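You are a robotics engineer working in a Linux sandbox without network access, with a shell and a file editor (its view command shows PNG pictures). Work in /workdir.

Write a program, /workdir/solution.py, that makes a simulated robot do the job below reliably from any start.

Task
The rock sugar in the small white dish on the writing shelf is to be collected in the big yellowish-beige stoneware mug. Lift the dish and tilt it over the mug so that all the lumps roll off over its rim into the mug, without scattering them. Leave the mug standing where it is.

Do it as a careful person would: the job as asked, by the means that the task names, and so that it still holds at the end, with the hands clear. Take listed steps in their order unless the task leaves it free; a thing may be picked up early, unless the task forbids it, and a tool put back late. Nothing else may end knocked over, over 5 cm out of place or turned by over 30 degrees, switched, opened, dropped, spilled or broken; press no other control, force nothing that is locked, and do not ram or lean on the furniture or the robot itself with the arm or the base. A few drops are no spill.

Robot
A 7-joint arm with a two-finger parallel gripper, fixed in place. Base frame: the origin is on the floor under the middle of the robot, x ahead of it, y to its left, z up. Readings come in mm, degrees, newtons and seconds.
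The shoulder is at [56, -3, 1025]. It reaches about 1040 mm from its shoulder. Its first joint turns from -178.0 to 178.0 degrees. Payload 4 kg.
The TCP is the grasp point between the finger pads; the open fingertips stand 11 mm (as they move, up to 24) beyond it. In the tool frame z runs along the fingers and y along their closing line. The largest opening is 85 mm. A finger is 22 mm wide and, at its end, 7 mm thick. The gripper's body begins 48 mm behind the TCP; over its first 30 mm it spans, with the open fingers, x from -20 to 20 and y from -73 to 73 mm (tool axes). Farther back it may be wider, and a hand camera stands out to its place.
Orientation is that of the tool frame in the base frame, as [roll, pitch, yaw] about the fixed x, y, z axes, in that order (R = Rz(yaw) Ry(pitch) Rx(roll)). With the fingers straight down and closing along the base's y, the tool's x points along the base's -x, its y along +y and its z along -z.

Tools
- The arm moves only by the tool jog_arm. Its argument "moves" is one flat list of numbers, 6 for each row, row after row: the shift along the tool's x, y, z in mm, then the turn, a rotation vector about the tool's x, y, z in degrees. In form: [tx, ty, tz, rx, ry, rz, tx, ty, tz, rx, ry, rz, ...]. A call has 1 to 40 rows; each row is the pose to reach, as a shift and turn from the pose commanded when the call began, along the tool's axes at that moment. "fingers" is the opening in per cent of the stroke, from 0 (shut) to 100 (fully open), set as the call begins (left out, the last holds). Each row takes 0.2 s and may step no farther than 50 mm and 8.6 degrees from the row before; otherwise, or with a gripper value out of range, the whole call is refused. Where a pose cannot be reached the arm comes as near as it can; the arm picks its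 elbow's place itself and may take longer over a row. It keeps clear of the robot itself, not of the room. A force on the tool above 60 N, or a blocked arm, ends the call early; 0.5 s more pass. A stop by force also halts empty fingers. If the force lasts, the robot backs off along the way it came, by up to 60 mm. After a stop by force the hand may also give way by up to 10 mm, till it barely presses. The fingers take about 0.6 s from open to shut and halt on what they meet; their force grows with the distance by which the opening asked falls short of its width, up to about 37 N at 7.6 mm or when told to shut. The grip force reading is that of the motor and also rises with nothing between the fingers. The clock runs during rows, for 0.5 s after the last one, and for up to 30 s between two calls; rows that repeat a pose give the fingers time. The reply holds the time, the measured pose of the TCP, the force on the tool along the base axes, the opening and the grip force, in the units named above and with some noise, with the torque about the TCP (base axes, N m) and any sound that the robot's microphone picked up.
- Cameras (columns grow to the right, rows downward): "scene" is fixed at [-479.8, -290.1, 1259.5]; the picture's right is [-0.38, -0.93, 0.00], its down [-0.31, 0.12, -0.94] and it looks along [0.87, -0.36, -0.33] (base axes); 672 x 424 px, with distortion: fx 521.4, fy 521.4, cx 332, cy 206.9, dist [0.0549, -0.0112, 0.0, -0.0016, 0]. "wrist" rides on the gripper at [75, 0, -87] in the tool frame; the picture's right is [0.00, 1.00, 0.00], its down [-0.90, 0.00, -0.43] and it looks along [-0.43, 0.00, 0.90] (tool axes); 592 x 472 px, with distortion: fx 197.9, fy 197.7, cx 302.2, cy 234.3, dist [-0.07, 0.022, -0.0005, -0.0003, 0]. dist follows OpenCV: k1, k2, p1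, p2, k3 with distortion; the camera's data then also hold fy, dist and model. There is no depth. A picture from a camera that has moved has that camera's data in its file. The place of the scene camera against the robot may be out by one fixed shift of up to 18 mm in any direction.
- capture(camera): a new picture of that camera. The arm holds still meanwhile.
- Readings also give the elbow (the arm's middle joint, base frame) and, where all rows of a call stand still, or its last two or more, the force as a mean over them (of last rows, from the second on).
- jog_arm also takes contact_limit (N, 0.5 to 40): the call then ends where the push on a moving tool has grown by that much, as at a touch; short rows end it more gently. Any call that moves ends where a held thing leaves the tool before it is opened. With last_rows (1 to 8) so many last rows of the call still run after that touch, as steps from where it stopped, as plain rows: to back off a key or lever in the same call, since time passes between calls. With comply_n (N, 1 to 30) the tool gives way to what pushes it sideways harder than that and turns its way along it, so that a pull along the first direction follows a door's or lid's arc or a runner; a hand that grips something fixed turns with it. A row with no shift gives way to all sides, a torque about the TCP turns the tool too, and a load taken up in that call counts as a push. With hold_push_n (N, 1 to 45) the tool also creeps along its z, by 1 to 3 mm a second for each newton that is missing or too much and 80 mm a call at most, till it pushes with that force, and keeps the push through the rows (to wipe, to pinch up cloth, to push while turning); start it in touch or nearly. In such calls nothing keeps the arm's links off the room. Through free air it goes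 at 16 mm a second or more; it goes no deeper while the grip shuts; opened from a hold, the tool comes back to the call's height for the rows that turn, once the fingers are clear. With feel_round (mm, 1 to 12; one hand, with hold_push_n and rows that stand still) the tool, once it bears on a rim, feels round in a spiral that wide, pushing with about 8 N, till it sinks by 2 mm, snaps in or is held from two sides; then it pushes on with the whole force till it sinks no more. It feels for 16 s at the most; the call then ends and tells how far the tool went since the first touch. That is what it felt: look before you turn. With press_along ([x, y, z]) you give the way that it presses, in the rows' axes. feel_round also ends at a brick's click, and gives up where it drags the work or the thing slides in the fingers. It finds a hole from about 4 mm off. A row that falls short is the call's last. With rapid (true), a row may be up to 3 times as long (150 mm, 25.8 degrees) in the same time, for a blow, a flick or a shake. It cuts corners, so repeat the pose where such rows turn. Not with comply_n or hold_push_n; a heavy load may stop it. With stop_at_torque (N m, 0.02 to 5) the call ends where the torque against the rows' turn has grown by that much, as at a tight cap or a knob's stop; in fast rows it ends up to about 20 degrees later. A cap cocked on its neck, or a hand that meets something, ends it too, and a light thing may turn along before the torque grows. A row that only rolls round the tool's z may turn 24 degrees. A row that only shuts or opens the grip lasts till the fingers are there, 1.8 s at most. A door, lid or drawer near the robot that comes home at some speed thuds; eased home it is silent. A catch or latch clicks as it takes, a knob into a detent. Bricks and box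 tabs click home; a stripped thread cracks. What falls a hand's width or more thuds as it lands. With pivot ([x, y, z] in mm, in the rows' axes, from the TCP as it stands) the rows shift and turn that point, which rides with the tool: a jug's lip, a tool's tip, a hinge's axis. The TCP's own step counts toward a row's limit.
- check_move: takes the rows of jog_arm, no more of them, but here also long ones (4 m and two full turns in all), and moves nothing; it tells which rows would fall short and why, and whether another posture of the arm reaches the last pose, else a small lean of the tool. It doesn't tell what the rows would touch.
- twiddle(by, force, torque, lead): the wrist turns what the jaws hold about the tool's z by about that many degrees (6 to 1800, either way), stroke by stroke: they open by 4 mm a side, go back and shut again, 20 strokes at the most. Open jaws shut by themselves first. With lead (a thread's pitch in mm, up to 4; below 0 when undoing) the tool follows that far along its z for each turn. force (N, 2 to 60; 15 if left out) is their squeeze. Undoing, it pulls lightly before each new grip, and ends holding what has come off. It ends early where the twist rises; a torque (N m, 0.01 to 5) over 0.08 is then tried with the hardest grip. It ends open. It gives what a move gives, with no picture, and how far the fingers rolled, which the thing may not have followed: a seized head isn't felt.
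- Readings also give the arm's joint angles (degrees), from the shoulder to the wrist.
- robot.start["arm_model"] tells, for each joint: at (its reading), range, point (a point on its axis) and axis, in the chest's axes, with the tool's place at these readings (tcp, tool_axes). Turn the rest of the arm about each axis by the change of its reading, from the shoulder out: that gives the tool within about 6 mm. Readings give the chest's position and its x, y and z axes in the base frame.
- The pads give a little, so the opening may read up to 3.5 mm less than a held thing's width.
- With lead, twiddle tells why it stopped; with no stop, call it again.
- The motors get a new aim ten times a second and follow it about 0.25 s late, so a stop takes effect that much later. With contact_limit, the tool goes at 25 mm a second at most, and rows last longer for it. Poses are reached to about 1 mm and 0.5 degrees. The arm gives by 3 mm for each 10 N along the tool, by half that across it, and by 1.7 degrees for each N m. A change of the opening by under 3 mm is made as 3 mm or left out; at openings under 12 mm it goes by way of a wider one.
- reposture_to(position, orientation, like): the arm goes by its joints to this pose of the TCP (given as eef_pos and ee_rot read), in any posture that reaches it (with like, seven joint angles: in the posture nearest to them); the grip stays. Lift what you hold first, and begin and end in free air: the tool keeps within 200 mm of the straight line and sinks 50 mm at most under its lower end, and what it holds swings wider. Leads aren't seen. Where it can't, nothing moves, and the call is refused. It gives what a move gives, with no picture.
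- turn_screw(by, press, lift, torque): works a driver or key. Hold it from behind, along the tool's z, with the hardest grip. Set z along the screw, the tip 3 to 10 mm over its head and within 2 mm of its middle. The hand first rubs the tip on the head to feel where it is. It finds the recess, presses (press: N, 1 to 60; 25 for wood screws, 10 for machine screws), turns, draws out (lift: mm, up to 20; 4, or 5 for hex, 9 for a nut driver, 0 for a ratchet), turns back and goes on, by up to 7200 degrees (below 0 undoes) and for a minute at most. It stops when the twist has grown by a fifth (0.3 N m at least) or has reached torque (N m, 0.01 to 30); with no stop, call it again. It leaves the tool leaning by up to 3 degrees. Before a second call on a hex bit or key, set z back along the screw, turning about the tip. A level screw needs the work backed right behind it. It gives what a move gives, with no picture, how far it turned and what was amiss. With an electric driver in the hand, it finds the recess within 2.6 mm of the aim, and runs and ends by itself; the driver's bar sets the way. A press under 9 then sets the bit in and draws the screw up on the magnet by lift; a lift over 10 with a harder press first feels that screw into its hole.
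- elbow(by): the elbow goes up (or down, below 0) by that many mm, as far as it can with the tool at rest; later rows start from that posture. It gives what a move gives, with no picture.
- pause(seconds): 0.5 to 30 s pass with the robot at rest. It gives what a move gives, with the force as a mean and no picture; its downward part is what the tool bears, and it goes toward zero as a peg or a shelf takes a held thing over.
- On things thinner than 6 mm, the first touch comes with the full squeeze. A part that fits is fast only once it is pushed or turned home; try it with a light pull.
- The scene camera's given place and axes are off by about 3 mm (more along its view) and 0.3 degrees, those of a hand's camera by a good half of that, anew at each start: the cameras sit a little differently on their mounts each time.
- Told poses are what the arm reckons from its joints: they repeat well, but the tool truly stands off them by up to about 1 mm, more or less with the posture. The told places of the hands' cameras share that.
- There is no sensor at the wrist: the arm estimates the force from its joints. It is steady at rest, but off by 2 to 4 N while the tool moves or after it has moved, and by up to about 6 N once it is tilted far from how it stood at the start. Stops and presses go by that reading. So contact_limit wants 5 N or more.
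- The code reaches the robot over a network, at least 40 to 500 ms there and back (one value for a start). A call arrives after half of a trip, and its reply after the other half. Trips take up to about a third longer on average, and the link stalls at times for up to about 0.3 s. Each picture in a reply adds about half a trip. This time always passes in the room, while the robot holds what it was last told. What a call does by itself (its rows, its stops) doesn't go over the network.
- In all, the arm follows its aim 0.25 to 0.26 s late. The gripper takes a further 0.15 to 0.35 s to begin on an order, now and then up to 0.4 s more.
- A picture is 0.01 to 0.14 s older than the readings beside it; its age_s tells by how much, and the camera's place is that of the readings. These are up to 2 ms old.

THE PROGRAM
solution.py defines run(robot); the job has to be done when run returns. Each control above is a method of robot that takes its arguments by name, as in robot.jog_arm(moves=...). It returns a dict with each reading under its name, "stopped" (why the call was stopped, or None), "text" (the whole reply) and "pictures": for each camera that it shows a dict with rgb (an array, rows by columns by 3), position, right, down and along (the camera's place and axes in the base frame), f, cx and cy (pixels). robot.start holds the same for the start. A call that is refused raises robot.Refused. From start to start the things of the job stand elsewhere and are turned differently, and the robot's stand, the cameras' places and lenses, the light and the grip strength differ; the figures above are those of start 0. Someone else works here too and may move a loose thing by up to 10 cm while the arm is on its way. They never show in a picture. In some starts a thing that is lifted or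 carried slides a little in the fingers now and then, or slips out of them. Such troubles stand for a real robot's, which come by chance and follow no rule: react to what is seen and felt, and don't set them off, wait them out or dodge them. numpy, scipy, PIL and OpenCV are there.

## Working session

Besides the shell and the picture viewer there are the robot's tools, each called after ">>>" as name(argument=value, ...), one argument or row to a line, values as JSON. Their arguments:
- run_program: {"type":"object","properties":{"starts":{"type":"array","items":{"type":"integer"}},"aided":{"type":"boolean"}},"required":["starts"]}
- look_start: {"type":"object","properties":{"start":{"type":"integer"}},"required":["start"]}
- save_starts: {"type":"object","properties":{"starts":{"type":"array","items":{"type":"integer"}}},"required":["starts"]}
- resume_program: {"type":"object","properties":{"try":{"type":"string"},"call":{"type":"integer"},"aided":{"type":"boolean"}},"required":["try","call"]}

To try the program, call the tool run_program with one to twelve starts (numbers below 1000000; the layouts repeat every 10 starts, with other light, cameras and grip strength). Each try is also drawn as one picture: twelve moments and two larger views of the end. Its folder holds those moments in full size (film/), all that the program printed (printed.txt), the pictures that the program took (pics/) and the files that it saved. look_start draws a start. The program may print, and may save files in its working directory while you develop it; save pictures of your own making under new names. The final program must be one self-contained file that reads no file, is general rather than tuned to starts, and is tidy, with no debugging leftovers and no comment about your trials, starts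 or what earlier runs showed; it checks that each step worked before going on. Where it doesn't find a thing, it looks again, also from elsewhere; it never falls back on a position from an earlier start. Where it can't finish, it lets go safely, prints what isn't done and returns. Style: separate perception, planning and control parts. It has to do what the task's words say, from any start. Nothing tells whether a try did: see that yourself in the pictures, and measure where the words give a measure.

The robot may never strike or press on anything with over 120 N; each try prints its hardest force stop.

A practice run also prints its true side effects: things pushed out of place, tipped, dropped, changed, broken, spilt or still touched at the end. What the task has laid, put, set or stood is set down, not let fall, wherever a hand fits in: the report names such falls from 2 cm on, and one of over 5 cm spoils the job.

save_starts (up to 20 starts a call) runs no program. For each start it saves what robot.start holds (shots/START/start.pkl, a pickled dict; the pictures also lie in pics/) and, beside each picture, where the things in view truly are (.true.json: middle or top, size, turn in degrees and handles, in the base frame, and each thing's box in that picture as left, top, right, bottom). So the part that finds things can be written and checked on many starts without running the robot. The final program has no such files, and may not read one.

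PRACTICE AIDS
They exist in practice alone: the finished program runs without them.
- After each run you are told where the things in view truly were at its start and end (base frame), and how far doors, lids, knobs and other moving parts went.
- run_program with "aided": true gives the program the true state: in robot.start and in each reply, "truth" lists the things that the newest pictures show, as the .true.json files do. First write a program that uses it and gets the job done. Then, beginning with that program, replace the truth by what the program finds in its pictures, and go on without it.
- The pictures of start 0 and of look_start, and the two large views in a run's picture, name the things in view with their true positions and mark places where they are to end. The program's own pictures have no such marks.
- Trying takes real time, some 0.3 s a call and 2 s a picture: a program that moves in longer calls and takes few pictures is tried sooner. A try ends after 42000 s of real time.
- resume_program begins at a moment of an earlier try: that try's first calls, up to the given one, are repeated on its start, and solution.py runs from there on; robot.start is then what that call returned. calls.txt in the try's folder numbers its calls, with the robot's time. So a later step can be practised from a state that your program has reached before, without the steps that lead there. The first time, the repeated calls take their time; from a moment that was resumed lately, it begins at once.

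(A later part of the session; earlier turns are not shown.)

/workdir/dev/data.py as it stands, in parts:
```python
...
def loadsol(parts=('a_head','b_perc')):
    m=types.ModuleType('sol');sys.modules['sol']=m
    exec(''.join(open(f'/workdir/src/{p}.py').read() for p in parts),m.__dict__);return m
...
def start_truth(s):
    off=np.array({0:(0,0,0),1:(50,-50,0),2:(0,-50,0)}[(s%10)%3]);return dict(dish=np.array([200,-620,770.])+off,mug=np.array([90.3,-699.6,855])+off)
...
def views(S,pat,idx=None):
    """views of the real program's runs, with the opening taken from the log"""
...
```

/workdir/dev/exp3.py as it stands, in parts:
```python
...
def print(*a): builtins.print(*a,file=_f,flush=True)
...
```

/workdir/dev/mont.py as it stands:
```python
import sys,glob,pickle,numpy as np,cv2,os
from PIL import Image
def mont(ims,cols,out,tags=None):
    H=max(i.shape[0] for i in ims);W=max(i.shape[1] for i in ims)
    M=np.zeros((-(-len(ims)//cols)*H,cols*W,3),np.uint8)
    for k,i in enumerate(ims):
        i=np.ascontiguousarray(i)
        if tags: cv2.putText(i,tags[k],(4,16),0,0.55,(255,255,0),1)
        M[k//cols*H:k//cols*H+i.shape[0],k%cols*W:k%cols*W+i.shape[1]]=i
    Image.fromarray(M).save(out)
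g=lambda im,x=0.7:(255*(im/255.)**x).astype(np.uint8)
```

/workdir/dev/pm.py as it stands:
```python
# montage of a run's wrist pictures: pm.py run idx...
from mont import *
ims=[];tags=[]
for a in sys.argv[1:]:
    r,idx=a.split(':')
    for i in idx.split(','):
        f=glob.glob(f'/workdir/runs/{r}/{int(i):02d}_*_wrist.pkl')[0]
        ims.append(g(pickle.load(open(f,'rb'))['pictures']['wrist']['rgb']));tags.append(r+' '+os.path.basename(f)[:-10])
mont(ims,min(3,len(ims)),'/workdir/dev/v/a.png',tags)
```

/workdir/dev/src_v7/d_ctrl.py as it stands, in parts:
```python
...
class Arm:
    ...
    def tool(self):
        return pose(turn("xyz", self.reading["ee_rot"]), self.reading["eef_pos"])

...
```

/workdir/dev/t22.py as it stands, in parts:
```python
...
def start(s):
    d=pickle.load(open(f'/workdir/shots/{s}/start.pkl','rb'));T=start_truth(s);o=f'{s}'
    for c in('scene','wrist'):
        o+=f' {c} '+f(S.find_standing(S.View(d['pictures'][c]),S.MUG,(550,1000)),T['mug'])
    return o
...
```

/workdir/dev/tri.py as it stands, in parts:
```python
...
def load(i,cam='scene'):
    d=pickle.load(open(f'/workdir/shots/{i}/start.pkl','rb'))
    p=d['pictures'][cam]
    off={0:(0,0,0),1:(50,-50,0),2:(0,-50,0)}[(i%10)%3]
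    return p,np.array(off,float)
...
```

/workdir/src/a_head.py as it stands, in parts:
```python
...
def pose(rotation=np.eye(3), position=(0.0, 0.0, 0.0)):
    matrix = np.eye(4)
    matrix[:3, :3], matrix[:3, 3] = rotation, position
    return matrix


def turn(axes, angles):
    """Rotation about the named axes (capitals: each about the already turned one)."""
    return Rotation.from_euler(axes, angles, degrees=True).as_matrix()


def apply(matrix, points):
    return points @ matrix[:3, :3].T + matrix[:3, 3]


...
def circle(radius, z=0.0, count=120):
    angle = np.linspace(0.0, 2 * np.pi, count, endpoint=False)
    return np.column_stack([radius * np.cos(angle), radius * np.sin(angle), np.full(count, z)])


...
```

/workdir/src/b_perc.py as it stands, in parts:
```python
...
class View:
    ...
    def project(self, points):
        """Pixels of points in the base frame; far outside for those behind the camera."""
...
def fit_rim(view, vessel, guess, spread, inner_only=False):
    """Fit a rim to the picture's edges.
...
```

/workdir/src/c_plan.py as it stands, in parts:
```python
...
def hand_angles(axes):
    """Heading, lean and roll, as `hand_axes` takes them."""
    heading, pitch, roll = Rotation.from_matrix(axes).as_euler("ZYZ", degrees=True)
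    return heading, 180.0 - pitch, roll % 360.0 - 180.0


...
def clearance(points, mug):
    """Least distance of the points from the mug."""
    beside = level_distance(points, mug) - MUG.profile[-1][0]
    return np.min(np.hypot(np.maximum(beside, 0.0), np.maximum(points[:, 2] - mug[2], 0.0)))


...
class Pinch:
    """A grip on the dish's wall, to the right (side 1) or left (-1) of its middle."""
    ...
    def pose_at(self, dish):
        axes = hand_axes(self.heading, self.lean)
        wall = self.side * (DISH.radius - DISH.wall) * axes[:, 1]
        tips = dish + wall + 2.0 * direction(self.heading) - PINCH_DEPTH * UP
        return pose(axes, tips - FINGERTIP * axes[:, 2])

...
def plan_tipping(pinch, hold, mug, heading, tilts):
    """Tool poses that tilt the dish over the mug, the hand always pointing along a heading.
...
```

View /workdir/dev/v/a.png

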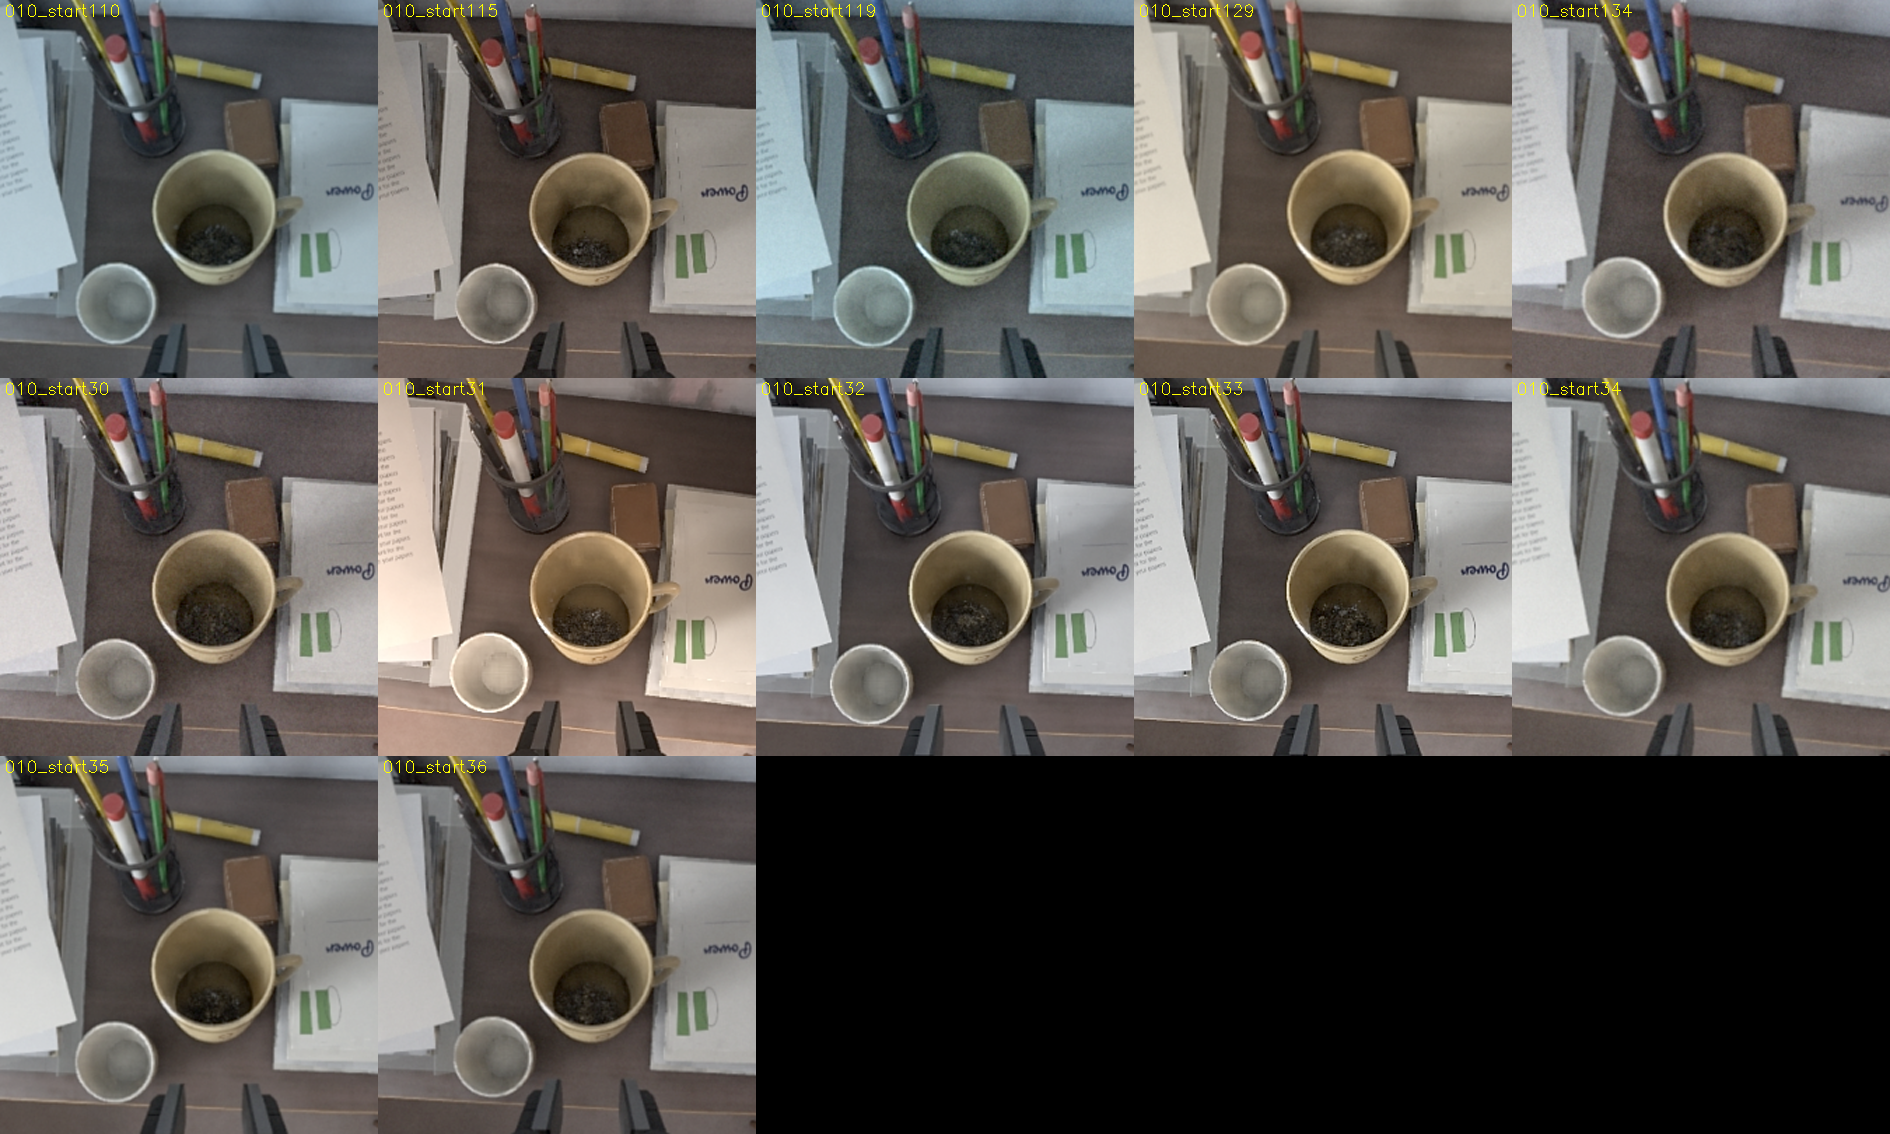

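```bash
cd /workdir/dev; cut -c1-220 ../runs/010_start110/log.txt; python pm.py 010_start110:6,7,8,9,10,11
```

```text
    find_standing ('mug', array([ 110.2, -698. ,  867.3]))
   6.0 search {'moves': 17} [  88.9 -399.1 1168.5] w 85.1 F [-0.4 -2.9  1.1] [-71  -7  13  96   2  66  -2] 
pic 1 search/look
    find_standing ('mug', array([  91.5, -698.8,  855.1]))
    find_standing ('dish', array([ 199.7, -619.2,  773.5]))
  10.8 reach_for_dish/survey {'moves': 8} [ 128.4 -530.7  999.7] w 85.1 F [ 2.5 -0.2 -0.3] [-75  17  10 101  -6  37   6] 
pic 2 reach_for_dish/survey/look
    find_standing ('mug', array([  91.5, -698.5,  854.2]))
    find_standing ('dish', array([ 198.9, -617.9,  775.8]))
    plan_pinch (Pinch(heading=np.float64(-92.32748464803215), lean=20.0, side=1), -77)
  14.4 reach_for_dish {'moves': 5} [ 158.2 -609.9  902.4] w 85.1 F [ 0.5 -2.5  0.2] [-70  37  14  86  -7  38  -7] 
  15.4 reach_for_dish/lift_elbow {'by': 150} [ 157.9 -609.4  902.5] w 85.1 F [ 1.9 -2.3  1. ] [-70  37  14  87  -7  38  -7]  out of reach, approached as far as the arm can: row 1
  17.3 reach_for_dish/set_opening {'moves': 3, 'fingers': 31.764705882352942} [ 157.9 -609.4  902.6] w 26.9 F [ 2.  -2.4  1. ] [-70  37  14  87  -7  38  -7]  mean force: [2.0, -2.3, 1.06]
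pic 3 reach_for_dish/look
       support 0.84 vis 1.00 colour True
    find_again ('mug', array([  91.3, -698.2,  854.1]))
       support 0.99 vis 0.83 colour True
    find_again ('dish', array([ 199.7, -619.5,  770.7]))
  22.3 reach_for_dish {'moves': 10, 'contact_limit': 7.0} [ 158.  -611.4  807.8] w 26.9 F [-0.3 -1.9  1.8] [-71  45  13  91  -9  25  -6] 
pic 4 reach_for_dish/look
       support 1.00 vis 0.75 colour True
    find_again ('dish', array([ 200.1, -619.3,  767.9]))
  25.8 reach_for_dish {'moves': 12, 'contact_limit': 7.0} [ 159.3 -612.   768.3] w 26.9 F [ 1.5 -1.2  2. ] [-72  49  11  92 -10  21  -6] 
  27.7 lift_dish/set_opening {'moves': 3, 'fingers': 0.0} [ 159.5 -611.6  769.2] w 6.1 F [ 3.9 -1.1  2.7] [-72  49  11  92 -11  20  -5]  mean force: [3.17, -1.05, 2.26]
pic 5 lift_dish/watch_hold/look
    find_held (array([-1.2, -1.1,  0.9]), array([ 0.6,  1.8, -0. ]))
  29.9 lift_dish/carry {'moves': 4} [ 158.6 -612.   778.9] w 6.1 F [ 0.2 -0.5 -0.8] [-72  48  12  92 -10  21  -6] 
  31.6 lift_dish/pause {'seconds': 1.0} [ 158.6 -612.   778.6] w 6.1 F [ 0.4 -0.6 -0.7] [-72  48  12  92 -10  21  -6]  mean force: [0.35, -0.55, -0.75]
pic 6 lift_dish/look_at_hold/watch_hold/look
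    find_held (array([-1.8, -0.9, -0.8]), array([ 0.1,  1.4, -0. ]))
  35.2 lift_dish/carry {'moves': 11} [ 159.2 -611.4  932. ] w 5.8 F [ 1.5 -1.1 -1.2] [-69  35  16  84  -7  42  -8] 
pic 7 lift_dish/look_at_hold/watch_hold/look
    find_held (array([-1.4,  0.2, -0.5]), array([ 0.1,  5.7, -0. ]))
       support 0.82 vis 1.00 colour True
    find_again ('mug', array([  91.5, -698.4,  854.6]))
  38.2 pour/go_over_mug/carry {'moves': 7} [  47.3 -691.7  933.2] w 5.8 F [ 2.4 -0.6 -1.6] [-87  43  10  67 -12  50  12] 
  39.2 pour/go_over_mug/lift_elbow {'by': 150} [  46.4 -691.3  932.7] w 5.8 F [ 2.  -0.7 -1.4] [-87  43  10  67 -12  50  12]  out of reach, approached as far as the arm can: row 1
check pour/go_over_mug/can_follow {'stopped': None, 'text': 'every row is in reach', 'every row is in reach': '', 'pictures': {}}
  45.1 pour/carry {'moves': 25} [  97.  -755.7  944.5] w 4.8 F [ 2.  -0.3  0. ] [-94  43 -13  79  26  18  98] 
pic 8 pour/watch_hold/look
    find_held (array([-1.7, -2.6, -0.3]), array([ 0.5, -8. ,  0. ]))
       support 0.72 vis 0.75 colour True
    find_again ('mug', array([  92.7, -699.6,  854. ]))
  53.4 pour/carry {'moves': 34} [ 119.4 -674.1  941.6] w 4.5 F [ 1.  -3.7 -0.5] [ -62   78   29  110  -28 -106  108] 
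  55.6 pour/pause {'seconds': 1.5} [ 119.5 -674.1  941.9] w 4.5 F [ 1.  -3.6 -0.5] [ -62   78   29  110  -28 -106  108]  mean force: [0.97, -3.58, -0.39]
  64.5 pour/level_dish {'moves': 40} [  54.1 -737.6  936.1] w 3.5 F [ 0.  -1.1  0.5] [-95  45  -6  68   4  38  42] 
  67.2 pour/level_dish {'moves': 10} [  52.6 -705.4  922.6] w 3.5 F [ 0.2 -1.2 -0.7] [-89  46   4  63  -6  51   7] 
pic 9 pour/watch_hold/look
    find_held (array([-3.3, -1.6,  2.9]), array([ 0.1, -0.7,  0. ]))
    sugar_share 0.001
  70.6 withdraw/put_back/carry {'moves': 9} [ 159.1 -613.6  928.2] w 3.5 F [ 0.3 -2.5 -0.1] [-74  36   9  81  -4  46 -10] 
pic 10 withdraw/put_back/watch_hold/look
    find_held (array([ -0.9,   0.3, -12.9]), array([ -0.3, -19.3,  -0. ]))
       support 0.74 vis 1.00 colour False
    find_again ('mug', array([  91.4, -698.3,  854.5]))
  73.1 withdraw/put_back/carry {'moves': 5} [ 158.3 -616.6  943.7] w 3.5 F [-0.8 -0.4 -1.1] [-79  49   8  50  -7  82  -9] 
  80.0 withdraw/put_back {'moves': 15, 'contact_limit': 7.0} [ 157.8 -615.8  795. ] w 3.5 F [ 1.1 -1.3 -2.4] [-78  57   7  62  -9  62  -7] 
pic 11 withdraw/put_back/watch_hold/look
    find_held None
  83.7 withdraw/put_back {'moves': 11, 'contact_limit': 7.0} [ 158.3 -617.   782.9] w 3.5 F [-0.4 -1.2  4.1] [-79  58   7  62  -9  61  -7] stopped in row 11: the force on the tool changed by as much as was asked; the com
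  84.9 withdraw/put_back/pause {'seconds': 0.5} [ 158.3 -617.   782.9] w 3.5 F [-0.5 -1.3  3.9] [-79  58   7  62  -9  61  -7]  mean force: [-0.45, -1.3, 3.97]
  86.6 withdraw/set_opening {'moves': 3, 'fingers': 31.764705882352942} [ 158.3 -617.   782.9] w 26.9 F [-0.2 -1.4  4.2] [-79  58   7  62  -9  61  -7]  mean force: [-0.26, -1.38, 4.13]
  88.5 withdraw/rise_to {'moves': 6} [ 157.6 -616.7  902.6] w 26.9 F [-0.2 -1.8  0.7] [-78  50   8  55  -8  76  -8] 
  90.2 inspect {'moves': 5} [  87.  -597.5  963.8] w 26.9 F [1.9 0.3 1.2] [-83  27   7  93  -6  35   5] 
pic 12 inspect/look
    sugar_share 0.4069
  92.5 inspect/survey/set_opening {'moves': 3, 'fingers': 100.0} [  87.3 -598.   963.5] w 85.1 F [2.  0.9 1.5] [-82  27   7  92  -6  35   5]  mean force: [2.08, 0.84, 1.48]
  93.8 inspect/survey {'moves': 3} [ 128.  -529.6  999.2] w 85.1 F [-1.3 -0.9  1.2] [-78  17   7 101  -4  37   4] 
pic 13 inspect/survey/look
    find_standing ('mug', array([  91.3, -698.9,  853.9]))
    find_standing ('dish', array([ 196.6, -617.2,  775.5]))
```

View /workdir/dev/v/a.png

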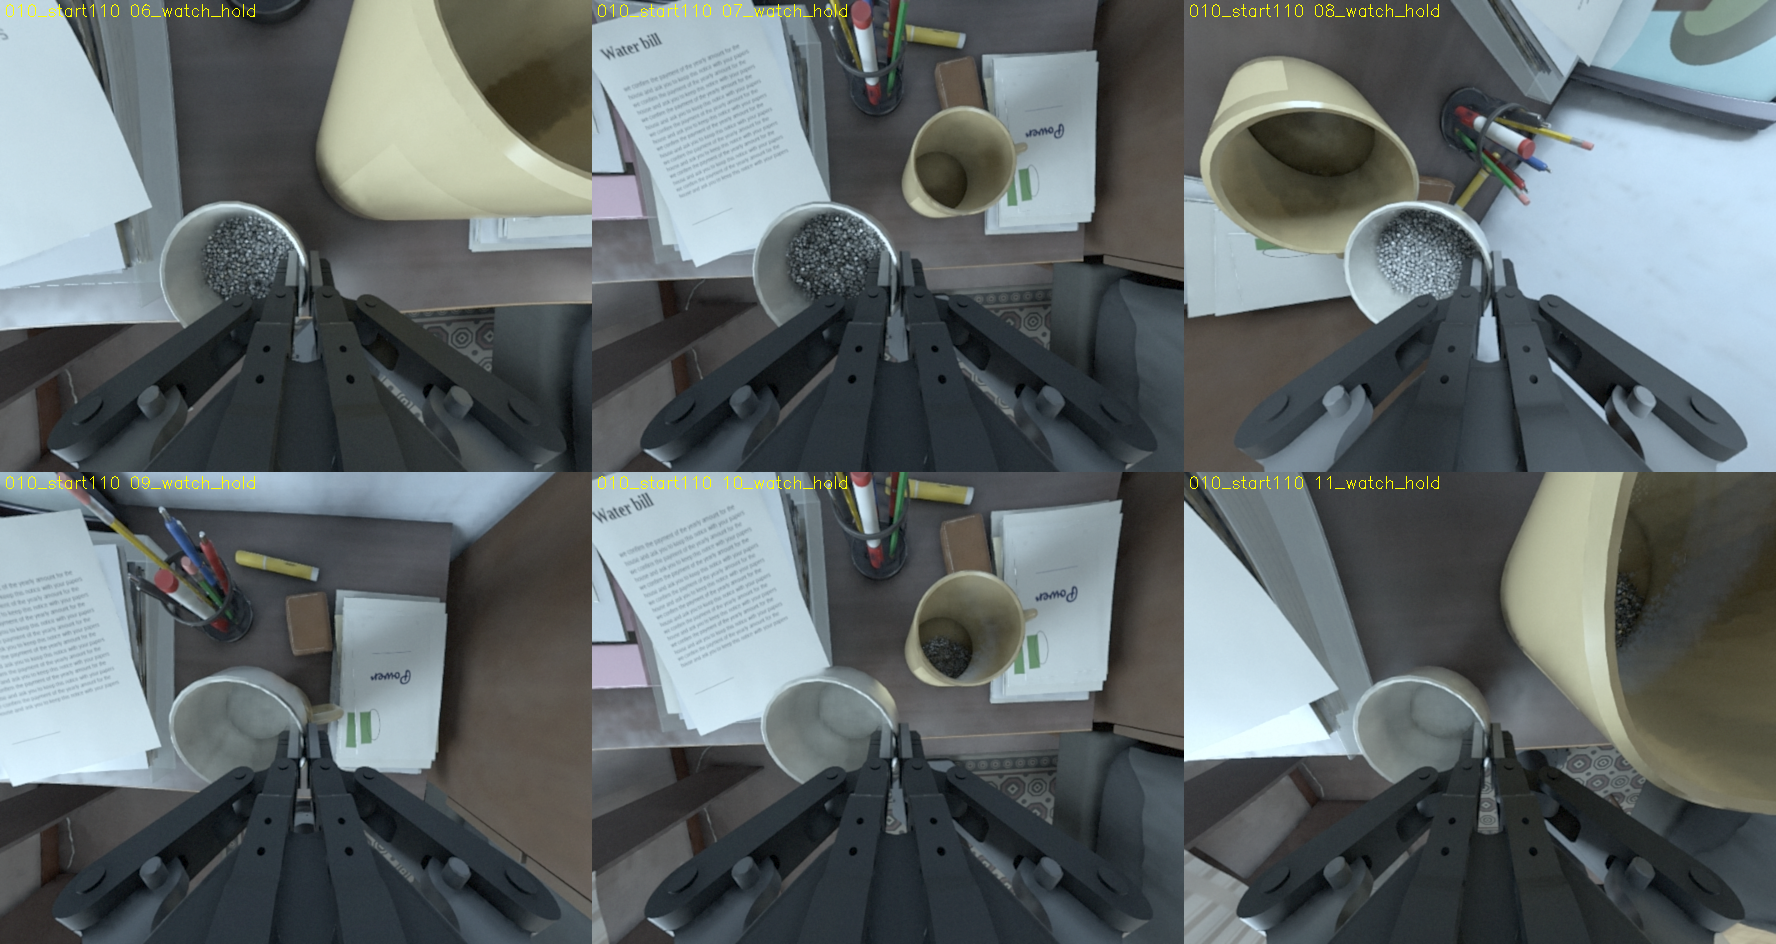

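```bash
cd /workdir/dev; cat > t23.py <<'E'
from data import *
S=loadsol(('a_head','b_perc','c_plan'))
np.set_printoptions(precision=1,suppress=True,linewidth=200)
T=start_truth(0)
for lean in (0.5,5,10,15,20):
    room=[S.clearance(S.apply(S.Pinch(-77+sw,lean,1).pose_at(T['dish']),S.OPEN_HAND),T['mug']) for sw in range(-60,61,15)]
    P=S.Pinch(-92,lean,1)
    path=S.plan_tipping(P,P.hold,T['mug'],-88,[0,30,60,90,122,134])
    print(lean,'room',np.array(room));
    for p in path:print('     ',np.array(S.hand_angles(p[:3,:3])),p[:3,3]-T['mug'],'lip z',S.apply(p@P.hold,S.circle(45))[:,2].min().round(1)-855)
d=pickle.load(open('/workdir/shots/0/start.pkl','rb'));print(d['arm_model']['range'])
E
python t23.py; grep -h "pour/pause\|w [3-7]\.[0-9] " ../runs/010_start34/log.txt | cut -c1-150; grep -h " w [3-7]\.[0-9] " ../runs/007_start23/log.txt | cut -c1-150
```

```text
0.5 room [0.  0.  0.  0.  0.  0.  0.  0.  3.4]
      [-88.    0.5   0. ] [-44.1  -3.3  66.8] lip z 61.10000000000002
      [-88.   29.1 -68. ] [-13.1 -60.   90.8] lip z 45.200000000000045
      [ -88.    57.7 -136. ] [ 33.9 -46.1  87.3] lip z 23.200000000000045
      [ -88.    87.7 -135. ] [31.4 -9.6 85.2] lip z 12.0
      [ -88.   119.7 -134. ] [ 28.8  29.  102.4] lip z 41.10000000000002
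      [ -88.   131.6 -133.5] [ 27.8  41.  132.7] lip z 81.0
5 room [2.  1.1 0.2 0.4 0.  0.  0.  0.  0. ]
      [-88.   5.   0.] [-44.2  -1.5  66.7] lip z 61.10000000000002
      [-88.   29.8 -66.9] [-19.2 -58.3  90.7] lip z 45.700000000000045
      [ -88.    54.5 -133.8] [ 29.4 -49.   88.4] lip z 23.200000000000045
      [ -88.    84.5 -134.8] [ 29.4 -11.4  86.5] lip z 12.0
      [ -88.   116.5 -135.7] [29.2 27.8 99.8] lip z 37.39999999999998
      [ -88.   128.5 -136.2] [ 29.4  39.7 121.9] lip z 69.29999999999995
10 room [12.   8.6  6.8  6.8  0.   0.   0.   0.   0. ]
      [-88.  10.   0.] [-44.3   0.6  66.4] lip z 61.10000000000002
      [-88.   30.6 -65.5] [-25.9 -55.8  90.6] lip z 45.89999999999998
      [ -88.    51.1 -131. ] [ 23.8 -52.1  89.5] lip z 23.200000000000045
      [ -88.    81.  -134.3] [ 27.2 -13.4  88. ] lip z 12.0
      [ -88.   112.8 -137.3] [29.6 26.4 90. ] lip z 26.200000000000045
      [ -88.   124.8 -138.7] [ 30.8  38.4 108.3] lip z 54.5
15 room [23.5 17.  13.5 12.7  2.1  0.   0.   0.   0. ]
      [-88.  15.   0.] [-44.3   2.7  65.9] lip z 61.10000000000002
      [-88.   31.5 -63.9] [-32.6 -52.8  90.6] lip z 45.799999999999955
      [ -88.    48.  -127.7] [ 17.5 -54.8  90.5] lip z 23.200000000000045
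      [ -88.    77.5 -133.7] [ 24.8 -15.4  89.4] lip z 12.0
      [ -88.   109.1 -138.6] [29.8 25.1 79.9] lip z 14.600000000000023
      [ -88.   121.  -140.8] [31.9 37.1 93.7] lip z 38.5
20 room [35.1 27.7 20.7 19.2 10.2  0.   0.   0.   0. ]
      [-88.  20.   0.] [-44.4   4.7  65.3] lip z 61.10000000000002
      [-88.   32.5 -61.9] [-39.1 -49.   90.5] lip z 45.39999999999998
      [ -88.    45.  -123.9] [ 10.4 -57.1  91.4] lip z 23.200000000000045
      [ -88.    74.1 -132.7] [ 22.2 -17.3  90.8] lip z 12.0
      [ -88.   105.4 -139.6] [29.8 23.7 78.8] lip z 12.0
      [ -88.   117.  -142.5] [32.9 35.9 82.6] lip z 26.0
[[-175.0, 175.0], [-126.0, 126.0], [-175.0, 175.0], [2.0, 145.0], [-175.0, 175.0], [-117.0, 117.0], [-175.0, 175.0]]
  31.9 lift_dish/set_opening {'moves': 3, 'fingers': 0.0} [ 211.6 -666.4  776. ] w 5.1 F [0.5 0.3 1.7] [-68  54  14  77 -15  30  -3]  mean force: [0.5
  34.8 lift_dish/carry {'moves': 4} [ 211.2 -666.2  784.8] w 5.1 F [ 0.7  0.  -4.3] [-67  54  15  77 -14  32  -4] 
  36.7 lift_dish/pause {'seconds': 1.0} [ 210.9 -666.6  784.1] w 5.1 F [ 0.5  0.1 -4.6] [-67  54  15  77 -14  32  -4]  mean force: [0.52, 0.16, -4.54]
  40.8 lift_dish/carry {'moves': 11} [ 210.9 -666.3  938. ] w 5.1 F [-0.5 -1.2 -3.9] [-66  43  19  68 -11  51  -6] 
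  44.5 pour/go_over_mug/carry {'moves': 8} [  98.4 -752.8  936.6] w 7.2 F [-0.3 -1.3 -2.6] [-83  53  14  46 -15  62  10] 
  45.8 pour/go_over_mug/lift_elbow {'by': 150} [  98.7 -752.7  937.3] w 4.8 F [ 0.1 -0.8 -2.4] [-83  53  14  46 -15  62  10]  out of reach, approached
  52.2 pour/carry {'moves': 25} [ 161.8 -806.5  949.3] w 4.4 F [ 0.2 -1.6 -1.7] [-86  48  -8  70  19  17 110] 
  60.9 pour/carry {'moves': 33} [ 168.9 -713.1  939.6] w 4.0 F [-1.6 -4.2 -6.2] [ -63   77   24  101  -22 -101  115] 
  63.3 pour/pause {'seconds': 1.5} [ 168.4 -712.1  939.4] w 4.0 F [-1.1 -4.1 -6.2] [ -63   77   24  101  -22 -101  115]  mean force: [-1.13, -4.1, -6.
  72.4 pour/level_dish {'moves': 40} [ 103.1 -787.6  947.5] w 4.0 F [-0.1 -1.6 -2.4] [-88  52   0  51  -3  48  46] 
  75.3 pour/level_dish {'moves': 10} [  99.7 -752.2  931.9] w 4.0 F [-0.4 -1.8 -2.1] [-84  53   9  46 -10  61   9] 
  79.0 withdraw/put_back/carry {'moves': 8} [ 209.  -667.2  943.9] w 4.0 F [-0.6 -0.9 -1.4] [-73  53  12  41 -10  80  -8] 
  81.1 withdraw/put_back/carry {'moves': 1} [ 211.6 -668.5  944.7] w 4.0 F [-0.9  1.  -1.6] [-74  54  12  40 -10  81  -9] 
  88.1 withdraw/put_back {'moves': 15, 'contact_limit': 7.0} [ 210.8 -666.9  795.2] w 4.0 F [ 0.3 -0.9 -0.5] [-73  61  11  54 -11  61  -7] 
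  92.2 withdraw/put_back {'moves': 11, 'contact_limit': 7.0} [ 210.5 -668.8  782.5] w 4.0 F [0.1 0.6 3.3] [-73  62  11  54 -11  59  -7] 
  30.2 lift_dish/set_opening {'moves': 3, 'fingers': 0.0} [ 161.2 -612.7  767.3] w 6.0 F [-1.8 -0.2  1.2] [-74  49   7  92  -3  20 -12]  mean force: [
  32.3 lift_dish/carry {'moves': 4} [ 161.5 -612.3  777.4] w 6.0 F [-0.2 -0.5 -3.7] [-74  48   8  91  -3  22 -12] 
  34.1 lift_dish/pause {'seconds': 1.0} [ 161.4 -612.4  777.2] w 6.0 F [-0.2 -0.5 -3.7] [-74  48   8  91  -3  22 -12]  mean force: [-0.14, -0.49, -3.7
  37.6 lift_dish/carry {'moves': 11} [ 161.3 -612.3  928.5] w 6.0 F [-0.1 -0.1 -2.9] [-73  35   9  84  -2  42 -11] 
  40.7 pour/go_over_mug/carry {'moves': 8} [  48.3 -704.2  929.3] w 6.0 F [-1.1  0.5 -2.6] [-91  46   3  63  -5  52   7] 
  41.7 pour/go_over_mug/lift_elbow {'by': 150} [  48.9 -704.1  929.9] w 6.0 F [-0.2  0.4 -2.5] [-90  45   3  63  -4  51   7]  out of reach, approached
  47.7 pour/carry {'moves': 25} [ 110.2 -756.7  940.2] w 5.6 F [-1.6 -0.4 -3.9] [-89  42  -6  85  39   7  89] 
  55.6 pour/carry {'moves': 32} [ 119.1 -677.   938.4] w 5.2 F [-1.3 -0.9 -2.4] [ -58   79   34  111  -29 -102  104] 
  57.9 pour/pause {'seconds': 1.5} [ 119.4 -677.1  938.4] w 5.2 F [-2.1 -1.1 -2.4] [ -58   79   34  111  -29 -102  104]  mean force: [-2.12, -1.19, -2
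  66.7 pour/level_dish {'moves': 40} [  46.5 -737.9  934.9] w 4.4 F [-1.1 -1.7 -1.3] [-98  46 -11  66   9  40  39] 
  70.2 pour/level_dish {'moves': 10} [  46.1 -702.5  918.5] w 4.0 F [-0.4 -1.1 -2.8] [-92  46  -1  65  -1  50   5] 
  74.3 withdraw/put_back/carry {'moves': 9} [ 159.9 -615.4  932.2] w 4.0 F [-1.2 -0.8 -1.7] [-80  44   2  63  -1  67 -11] 
  76.0 withdraw/put_back/carry {'moves': 1} [ 160.7 -612.7  932.9] w 4.0 F [-1.7 -1.2 -2.4] [-79  43   3  64  -1  66 -12] 
  82.6 withdraw/put_back {'moves': 15, 'contact_limit': 7.0} [ 161.1 -610.6  784.8] w 4.0 F [-1.  -0.3 -0.6] [-79  53   2  74  -1  48 -12] 
  85.9 withdraw/put_back {'moves': 10, 'contact_limit': 7.0} [ 159.2 -615.1  773.8] w 4.0 F [-1.2 -1.7 -0.4] [-80  55   2  70  -1  50 -12] 
```

```bash
cd /workdir/dev; python - <<'E'
import pickle,glob
f=sorted(glob.glob('/workdir/runs/006_start1/0[578]_*_wrist.pkl'))
for x in f:
    d=pickle.load(open(x,'rb'));print(d.keys());print([t for t in d.get('truth',[]) if 'dish' in t['name']])
E
grep -h "fingers': 0" ../runs/*/log.txt | cut -c1-140 | awk '{print}' | head -5; ls ../runs/002_start0 ../runs/003_start2; grep -ih "grip_width\|opening" ../runs/002_start0/printed.txt | head
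```

```text
dict_keys(['stopped', 'text', 'taken', 'truth', 'pictures'])
[{'name': 'sugar dish', 'centre': [250.0, -668.0, 745.0], 'size': [90.0, 88.0, 50.0], 'yaw': -88.0, 'tilt': 1, 'foot_top_z': [720.0, 771.0]}]
dict_keys(['stopped', 'text', 'taken', 'truth', 'pictures'])
[{'name': 'sugar dish', 'centre': [249.0, -668.0, 909.0], 'size': [90.0, 88.0, 50.0], 'yaw': -87.0, 'tilt': 2, 'foot_top_z': [882.0, 936.0]}]
dict_keys(['stopped', 'text', 'taken', 'truth', 'pictures'])
[{'name': 'sugar dish', 'centre': [130.0, -806.0, 907.0], 'size': [90.0, 88.0, 50.0], 'yaw': 17.0, 'tilt': 59, 'foot_top_z': [841.0, 974.0]}]
  28.4 lift_dish/set_opening {'moves': 3, 'fingers': 0.0} [ 209.5 -664.1  772.7] w 5.6 F [ 0.4 -1.   0.5] [-73  54   4  78   4  29 -17]  mea
  26.5 lift_dish/set_opening {'moves': 3, 'fingers': 0.0} [ 159.9 -612.7  772.1] w 6.1 F [-0.4  0.   1.5] [-81  49  -3  91  19  21 -30]  mea
  27.5 lift_dish/set_opening {'moves': 3, 'fingers': 0.0} [ 160.  -610.   772.4] w 6.1 F [-0.7 -0.5 -0.6] [-67  49  19  92 -26  22   7]  mea
  31.5 lift_dish/set_opening {'moves': 3, 'fingers': 0.0} [ 208.  -664.8  768.7] w 6.0 F [ 2.8 -1.3  4.4] [-68  55  14  77 -14  30  -4]  mea
  30.7 lift_dish/set_opening {'moves': 3, 'fingers': 0.0} [ 160.8 -663.3  769.8] w 5.9 F [ 0.2 -2.   2.5] [-74  54  11  80 -10  28  -6]  mea
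../runs/002_start0:
01_s1_wrist.pkl
02_s1_scene.pkl
03_s2_wrist.pkl
04_mug_wrist.pkl
05_d1_wrist.pkl
06_side_wrist.pkl
07_d2_wrist.pkl
08_d2_scene.pkl
calls.txt
film
film.png
pics
printed.txt
solution.py

../runs/003_start2:
01_pre_wrist.pkl
02_at_wrist.pkl
03_shut_wrist.pkl
04_lift_wrist.pkl
05_lift_scene.pkl
06_high_wrist.pkl
07_high_scene.pkl
08_t0_wrist.pkl
09_t0_scene.pkl
10_t30_wrist.pkl
11_t30_scene.pkl
12_t45_wrist.pkl
13_t45_scene.pkl
14_t60_wrist.pkl
15_t60_scene.pkl
16_t70_wrist.pkl
17_t70_scene.pkl
18_t80_wrist.pkl
19_t80_scene.pkl
20_t90_wrist.pkl
21_t90_scene.pkl
22_t100_wrist.pkl
23_t100_scene.pkl
24_t110_wrist.pkl
25_t110_scene.pkl
26_t120_wrist.pkl
27_t120_scene.pkl
28_t130_wrist.pkl
29_t130_scene.pkl
30_back_wrist.pkl
31_back_scene.pkl
32_over_wrist.pkl
33_free_wrist.pkl
34_mug_wrist.pkl
35_mug_scene.pkl
calls.txt
film
film.png
pics
printed.txt
solution.py
time: 4.7 | eef_pos: [77.0, -461.7, 1000.7] | ee_rot: [180.0, -45.0, -90.2] | ft_force: [0.0, 0.9, -4.5] | moment: [-0.55, 0.05, 0.01] | grip_width: 85.1 | finger_force: 0.2 | joint angles: [-37.4, 3.2, 51.7, 133.7, 60.9, -1.2, -63.4] | elbow: [77.9, -23.1, 1445.0] | joints allow a turn about the tool's z of: [250.0, -260.0] | chest position: [-0.0, 0.0, 1024.9] | chest axes: [[1.0, 0.0, 0.0], [0.0, 1.0, 0.0], [0.0, 0.0, 1.0]] PICS []
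time: 8.6 | eef_pos: [196.8, -511.4, 960.2] | ee_rot: [180.0, -44.9, -89.7] | ft_force: [-1.0, 2.6, -4.2] | moment: [-0.76, -0.04, 0.19] | grip_width: 85.1 | finger_force: 0.0 | joint angles: [-25.3, 23.1, 52.3, 125.2, 45.1, -4.3, -67.8] | elbow: [210.0, -80.1, 1410.1] | joints allow a turn about the tool's z of: [230.0, -290.0] | chest position: [-0.0, 0.0, 1024.9] | chest axes: [[1.0, 0.0, 0.0], [0.0, 1.0, 0.0], [0.0, 0.0, 1.0]] PICS []
time: 11.2 | eef_pos: [72.8, -614.5, 929.5] | ee_rot: [179.9, -44.8, -89.7] | ft_force: [-0.6, 2.7, -4.1] | moment: [-0.72, 0.04, 0.04] | grip_width: 85.1 | finger_force: 0.1 | joint angles: [-60.6, 32.4, 39.3, 113.9, 67.7, -19.1, -77.1] | elbow: [166.2, -203.0, 1378.0] | joints allow a turn about the tool's z of: [310.0, -310.0] | chest position: [-0.0, 0.0, 1024.9] | chest axes: [[1.0, 0.0, 0.0], [0.0, 1.0, 0.0], [0.0, 0.0, 1.0]] PICS []
time: 14.1 | eef_pos: [201.6, -540.7, 860.4] | ee_rot: [179.8, -45.3, -90.0] | ft_force: [-0.9, 0.4, -6.1] | moment: [-0.76, -0.03, 0.14] | grip_width: 85.1 | finger_force: 0.0 | joint angles: [-29.8, 44.7, 53.0, 125.8, 32.6, -24.2, -65.9] | elbow: [315.9, -156.1, 1320.2] | joints allow a turn about the tool's z of: [270.0, -330.0] | chest position: [-0.0, 0.0, 1024.9] | chest axes: [[1.0, 0.0001, 0.0], [-0.0001, 1.0, 0.0], [0.0, 0.0, 1.0]] PICS []
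time: 17.7 | eef_pos: [200.4, -479.9, 779.2] | ee_rot: [-178.5, -80.0, -91.7] | ft_force: [-1.2, 3.6, -6.5] | moment: [-1.0, 0.05, 0.13] | grip_width: 85.1 | finger_force: 0.1 | joint angles: [-5.8, 101.0, 46.7, 136.6, -39.5, -62.1, -74.1] | elbow: [469.0, -49.1, 940.0] | joints allow a turn about the tool's z of: [160.0, -290.0] | chest position: [-0.0, 0.0, 1024.9] | chest axes: [[1.0, 0.0, 0.0], [0.0, 1.0, 0.0], [0.0, 0.0, 1.0]] PICS []
time: 21.1 | eef_pos: [157.7, -571.2, 841.6] | ee_rot: [180.0, -35.1, -89.8] | ft_force: [0.1, 1.8, -4.3] | moment: [-0.65, 0.09, 0.06] | grip_width: 29.5 | finger_force: 0.1 | joint angles: [-60.1, 37.1, 23.1, 114.4, 53.9, -6.3, -70.4] | elbow: [182.1, -225.1, 1359.0] | joints allow a turn about the tool's z of: [240.0, -290.0] | chest position: [-0.0, 0.0, 1024.9] | chest axes: [[1.0, 0.0, 0.0], [0.0, 1.0, 0.0], [0.0, 0.0, 1.0]] PICS []
```

```bash
cd /workdir/dev; cat > t24.py <<'E'
from data import *
from mont import *
import itertools
S=loadsol(('a_head','b_perc','c_plan'))
np.set_printoptions(precision=1,suppress=True,linewidth=200)
ims=[];tags=[]
for pat,idx in (('010_start110',(7,8,9,10,11)),('010_start34',(8,9,11))):
  for r,s,k,where,v,T,p in views(S,pat,idx):
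    H=S.Pinch(0,20,1).hold;spread=np.array([2.0, 0.25, 2.0, 0.2, 6.0]);R=[];t=time.time()
    for a,z,io in itertools.product((20,10,0,-10,-20,-30),(0,-6,-12,-18),(False,True)):
        R.append((S.fit_rim(v,S.DISH,v.tool@H@S.pose(S.turn('y',a),(0,0,z)),spread,io),a,z,io))
    R.sort(key=lambda x:-x[0].support);print(s,k,'t',round(time.time()-t,1))
    near=[x for x in R if x[2]==0][0]
    for x,a,z,io in R[:4]+[near]:
        D=np.linalg.inv(v.tool@H)@x.frame;print('    ',D[:3,3],Rot.from_matrix(D[:3,:3]).as_rotvec(degrees=True),round(x.support,2),round(x.visible,2),a,z,io)
    rim=R[0][0];c=v.project(rim.centre).round().astype(int);h=88;Z=2.5
    im=cv2.resize(g(p['rgb'][c[1]-h:c[1]+h,c[0]-h:c[0]+h]),None,fx=Z,fy=Z,interpolation=cv2.INTER_CUBIC)
    for e in v.project(S.apply(rim.frame,np.vstack([S.circle(45,0,60),S.circle(41.5,0,60),S.circle(25,-46,30)]))):cv2.circle(im,tuple(((e-c+h+.5)*Z).astype(int)),1,(0,255,0),-1)
    ims.append(im);tags.append(f'{s}:{k}')
mont(ims,4,'v/a.png',tags)
E
python t24.py
```

```text
110 7 t 1.8
     [-1.8  0.1 -2.3] [ 0.1 -0.8  0. ] 0.83 0.59 10 -6 True
     [-1.8  0.  -2.2] [ 0.1 -1.1  0. ] 0.8 0.59 20 -6 True
     [-1.8 -0.1 -1.9] [ 0.1 -1.1  0. ] 0.79 0.59 0 0 True
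     [-1.8 -0.  -2.1] [ 0.1 -1.   0. ] 0.79 0.59 0 -6 True
     [-1.8 -0.1 -1.9] [ 0.1 -1.1  0. ] 0.79 0.59 0 0 True
110 8 t 1.9
     [-1.6 -1.8 -0.5] [ 0.2 -7.8  0. ] 0.96 0.57 0 -6 False
     [-1.7 -1.9 -0.4] [ 0.3 -8.1  0. ] 0.96 0.57 -20 0 False
     [-1.6 -1.7 -0.6] [ 0.3 -7.8  0. ] 0.94 0.56 0 0 False
     [-1.5 -0.8 -2.4] [ 1.4 -7.2  0.1] 0.93 0.56 -30 -6 False
     [-1.7 -1.9 -0.4] [ 0.3 -8.1  0. ] 0.96 0.57 -20 0 False
110 9 t 1.6
     [ -0.8   0.7 -12.3] [ -0.7 -19.5  -0.1] 1.0 0.56 0 -12 False
     [ -0.9   0.4 -11.7] [ -1.  -19.6  -0.2] 1.0 0.56 -10 -6 False
     [ -0.8   0.9 -12.5] [ -0.7 -19.3  -0.1] 1.0 0.56 -10 -12 False
     [ -0.8   0.8 -12.3] [ -0.9 -19.4  -0.1] 1.0 0.56 -20 -6 False
     [-2.8 -0.5 -3.8] [-0.  -9.6 -0. ] 0.62 0.53 -10 0 True
110 10 t 1.5
     [ -0.9   0.6 -12.2] [ -0.8 -19.5  -0.1] 1.0 0.56 20 -6 True
     [ -0.8   0.9 -12.6] [ -0.6 -19.4  -0.1] 1.0 0.56 20 -12 True
     [ -0.9   0.7 -12.2] [ -0.8 -19.4  -0.1] 1.0 0.56 10 -6 True
     [ -0.9   0.6 -12.2] [ -0.7 -19.6  -0.1] 1.0 0.56 0 -6 True
     [ -0.8   0.8 -12.7] [ -0.7 -19.7  -0.1] 0.72 0.54 10 0 True
110 11 t 1.4
     [ -0.8   0.5 -12. ] [ -0.9 -19.6  -0.2] 1.0 0.56 20 -6 True
     [ -0.8   0.9 -12.7] [ -0.6 -19.4  -0.1] 1.0 0.56 20 -12 True
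     [ -0.8   0.6 -12.1] [ -0.8 -19.6  -0.1] 1.0 0.56 10 -6 True
     [ -0.8   0.7 -12.3] [ -0.7 -19.5  -0.1] 1.0 0.56 10 -12 True
     [-2.7 -0.7 -3.8] [  0.1 -10.9   0. ] 0.57 0.54 -10 0 False
34 8 t 1.8
     [ 0.2  0.2 -4.8] [-0.  -7.9 -0. ] 0.95 0.55 -10 -12 False
     [ 0.3  0.3 -4.9] [-0.  -7.8 -0. ] 0.95 0.55 -20 -6 False
     [ 0.2  0.2 -4.7] [-0.  -7.9 -0. ] 0.94 0.55 0 0 False
     [ 0.2  0.1 -4.7] [-0. -8. -0.] 0.94 0.55 -10 0 False
     [ 0.2  0.2 -4.7] [-0.  -7.9 -0. ] 0.94 0.55 0 0 False
34 9 t 2.1
     [-0.1  1.7 -5.6] [ -0.9 -12.8  -0.1] 0.96 0.56 -20 0 False
     [-0.   2.  -6.3] [ -0.4 -12.9  -0. ] 0.94 0.56 -10 -6 False
     [-0.   2.  -6.3] [ -0.4 -12.9  -0. ] 0.94 0.56 -20 -6 False
     [ 0.1  2.1 -6.8] [ -0.1 -13.4  -0. ] 0.91 0.56 -10 -6 True
     [-0.1  1.7 -5.6] [ -0.9 -12.8  -0.1] 0.96 0.56 -20 0 False
34 11 t 1.9
     [ 0.1  2.1 -6.9] [ -0.2 -13.5  -0. ] 0.97 0.56 10 -6 True
     [ 0.1  2.2 -7. ] [ -0.2 -13.5  -0. ] 0.97 0.56 10 -12 True
     [ 0.1  2.1 -6.9] [ -0.3 -13.3  -0. ] 0.97 0.56 0 0 True
     [ 0.   2.3 -7.4] [ -0.1 -13.   -0. ] 0.97 0.56 0 -6 False
     [ 0.1  2.1 -6.9] [ -0.3 -13.3  -0. ] 0.97 0.56 0 0 True
```

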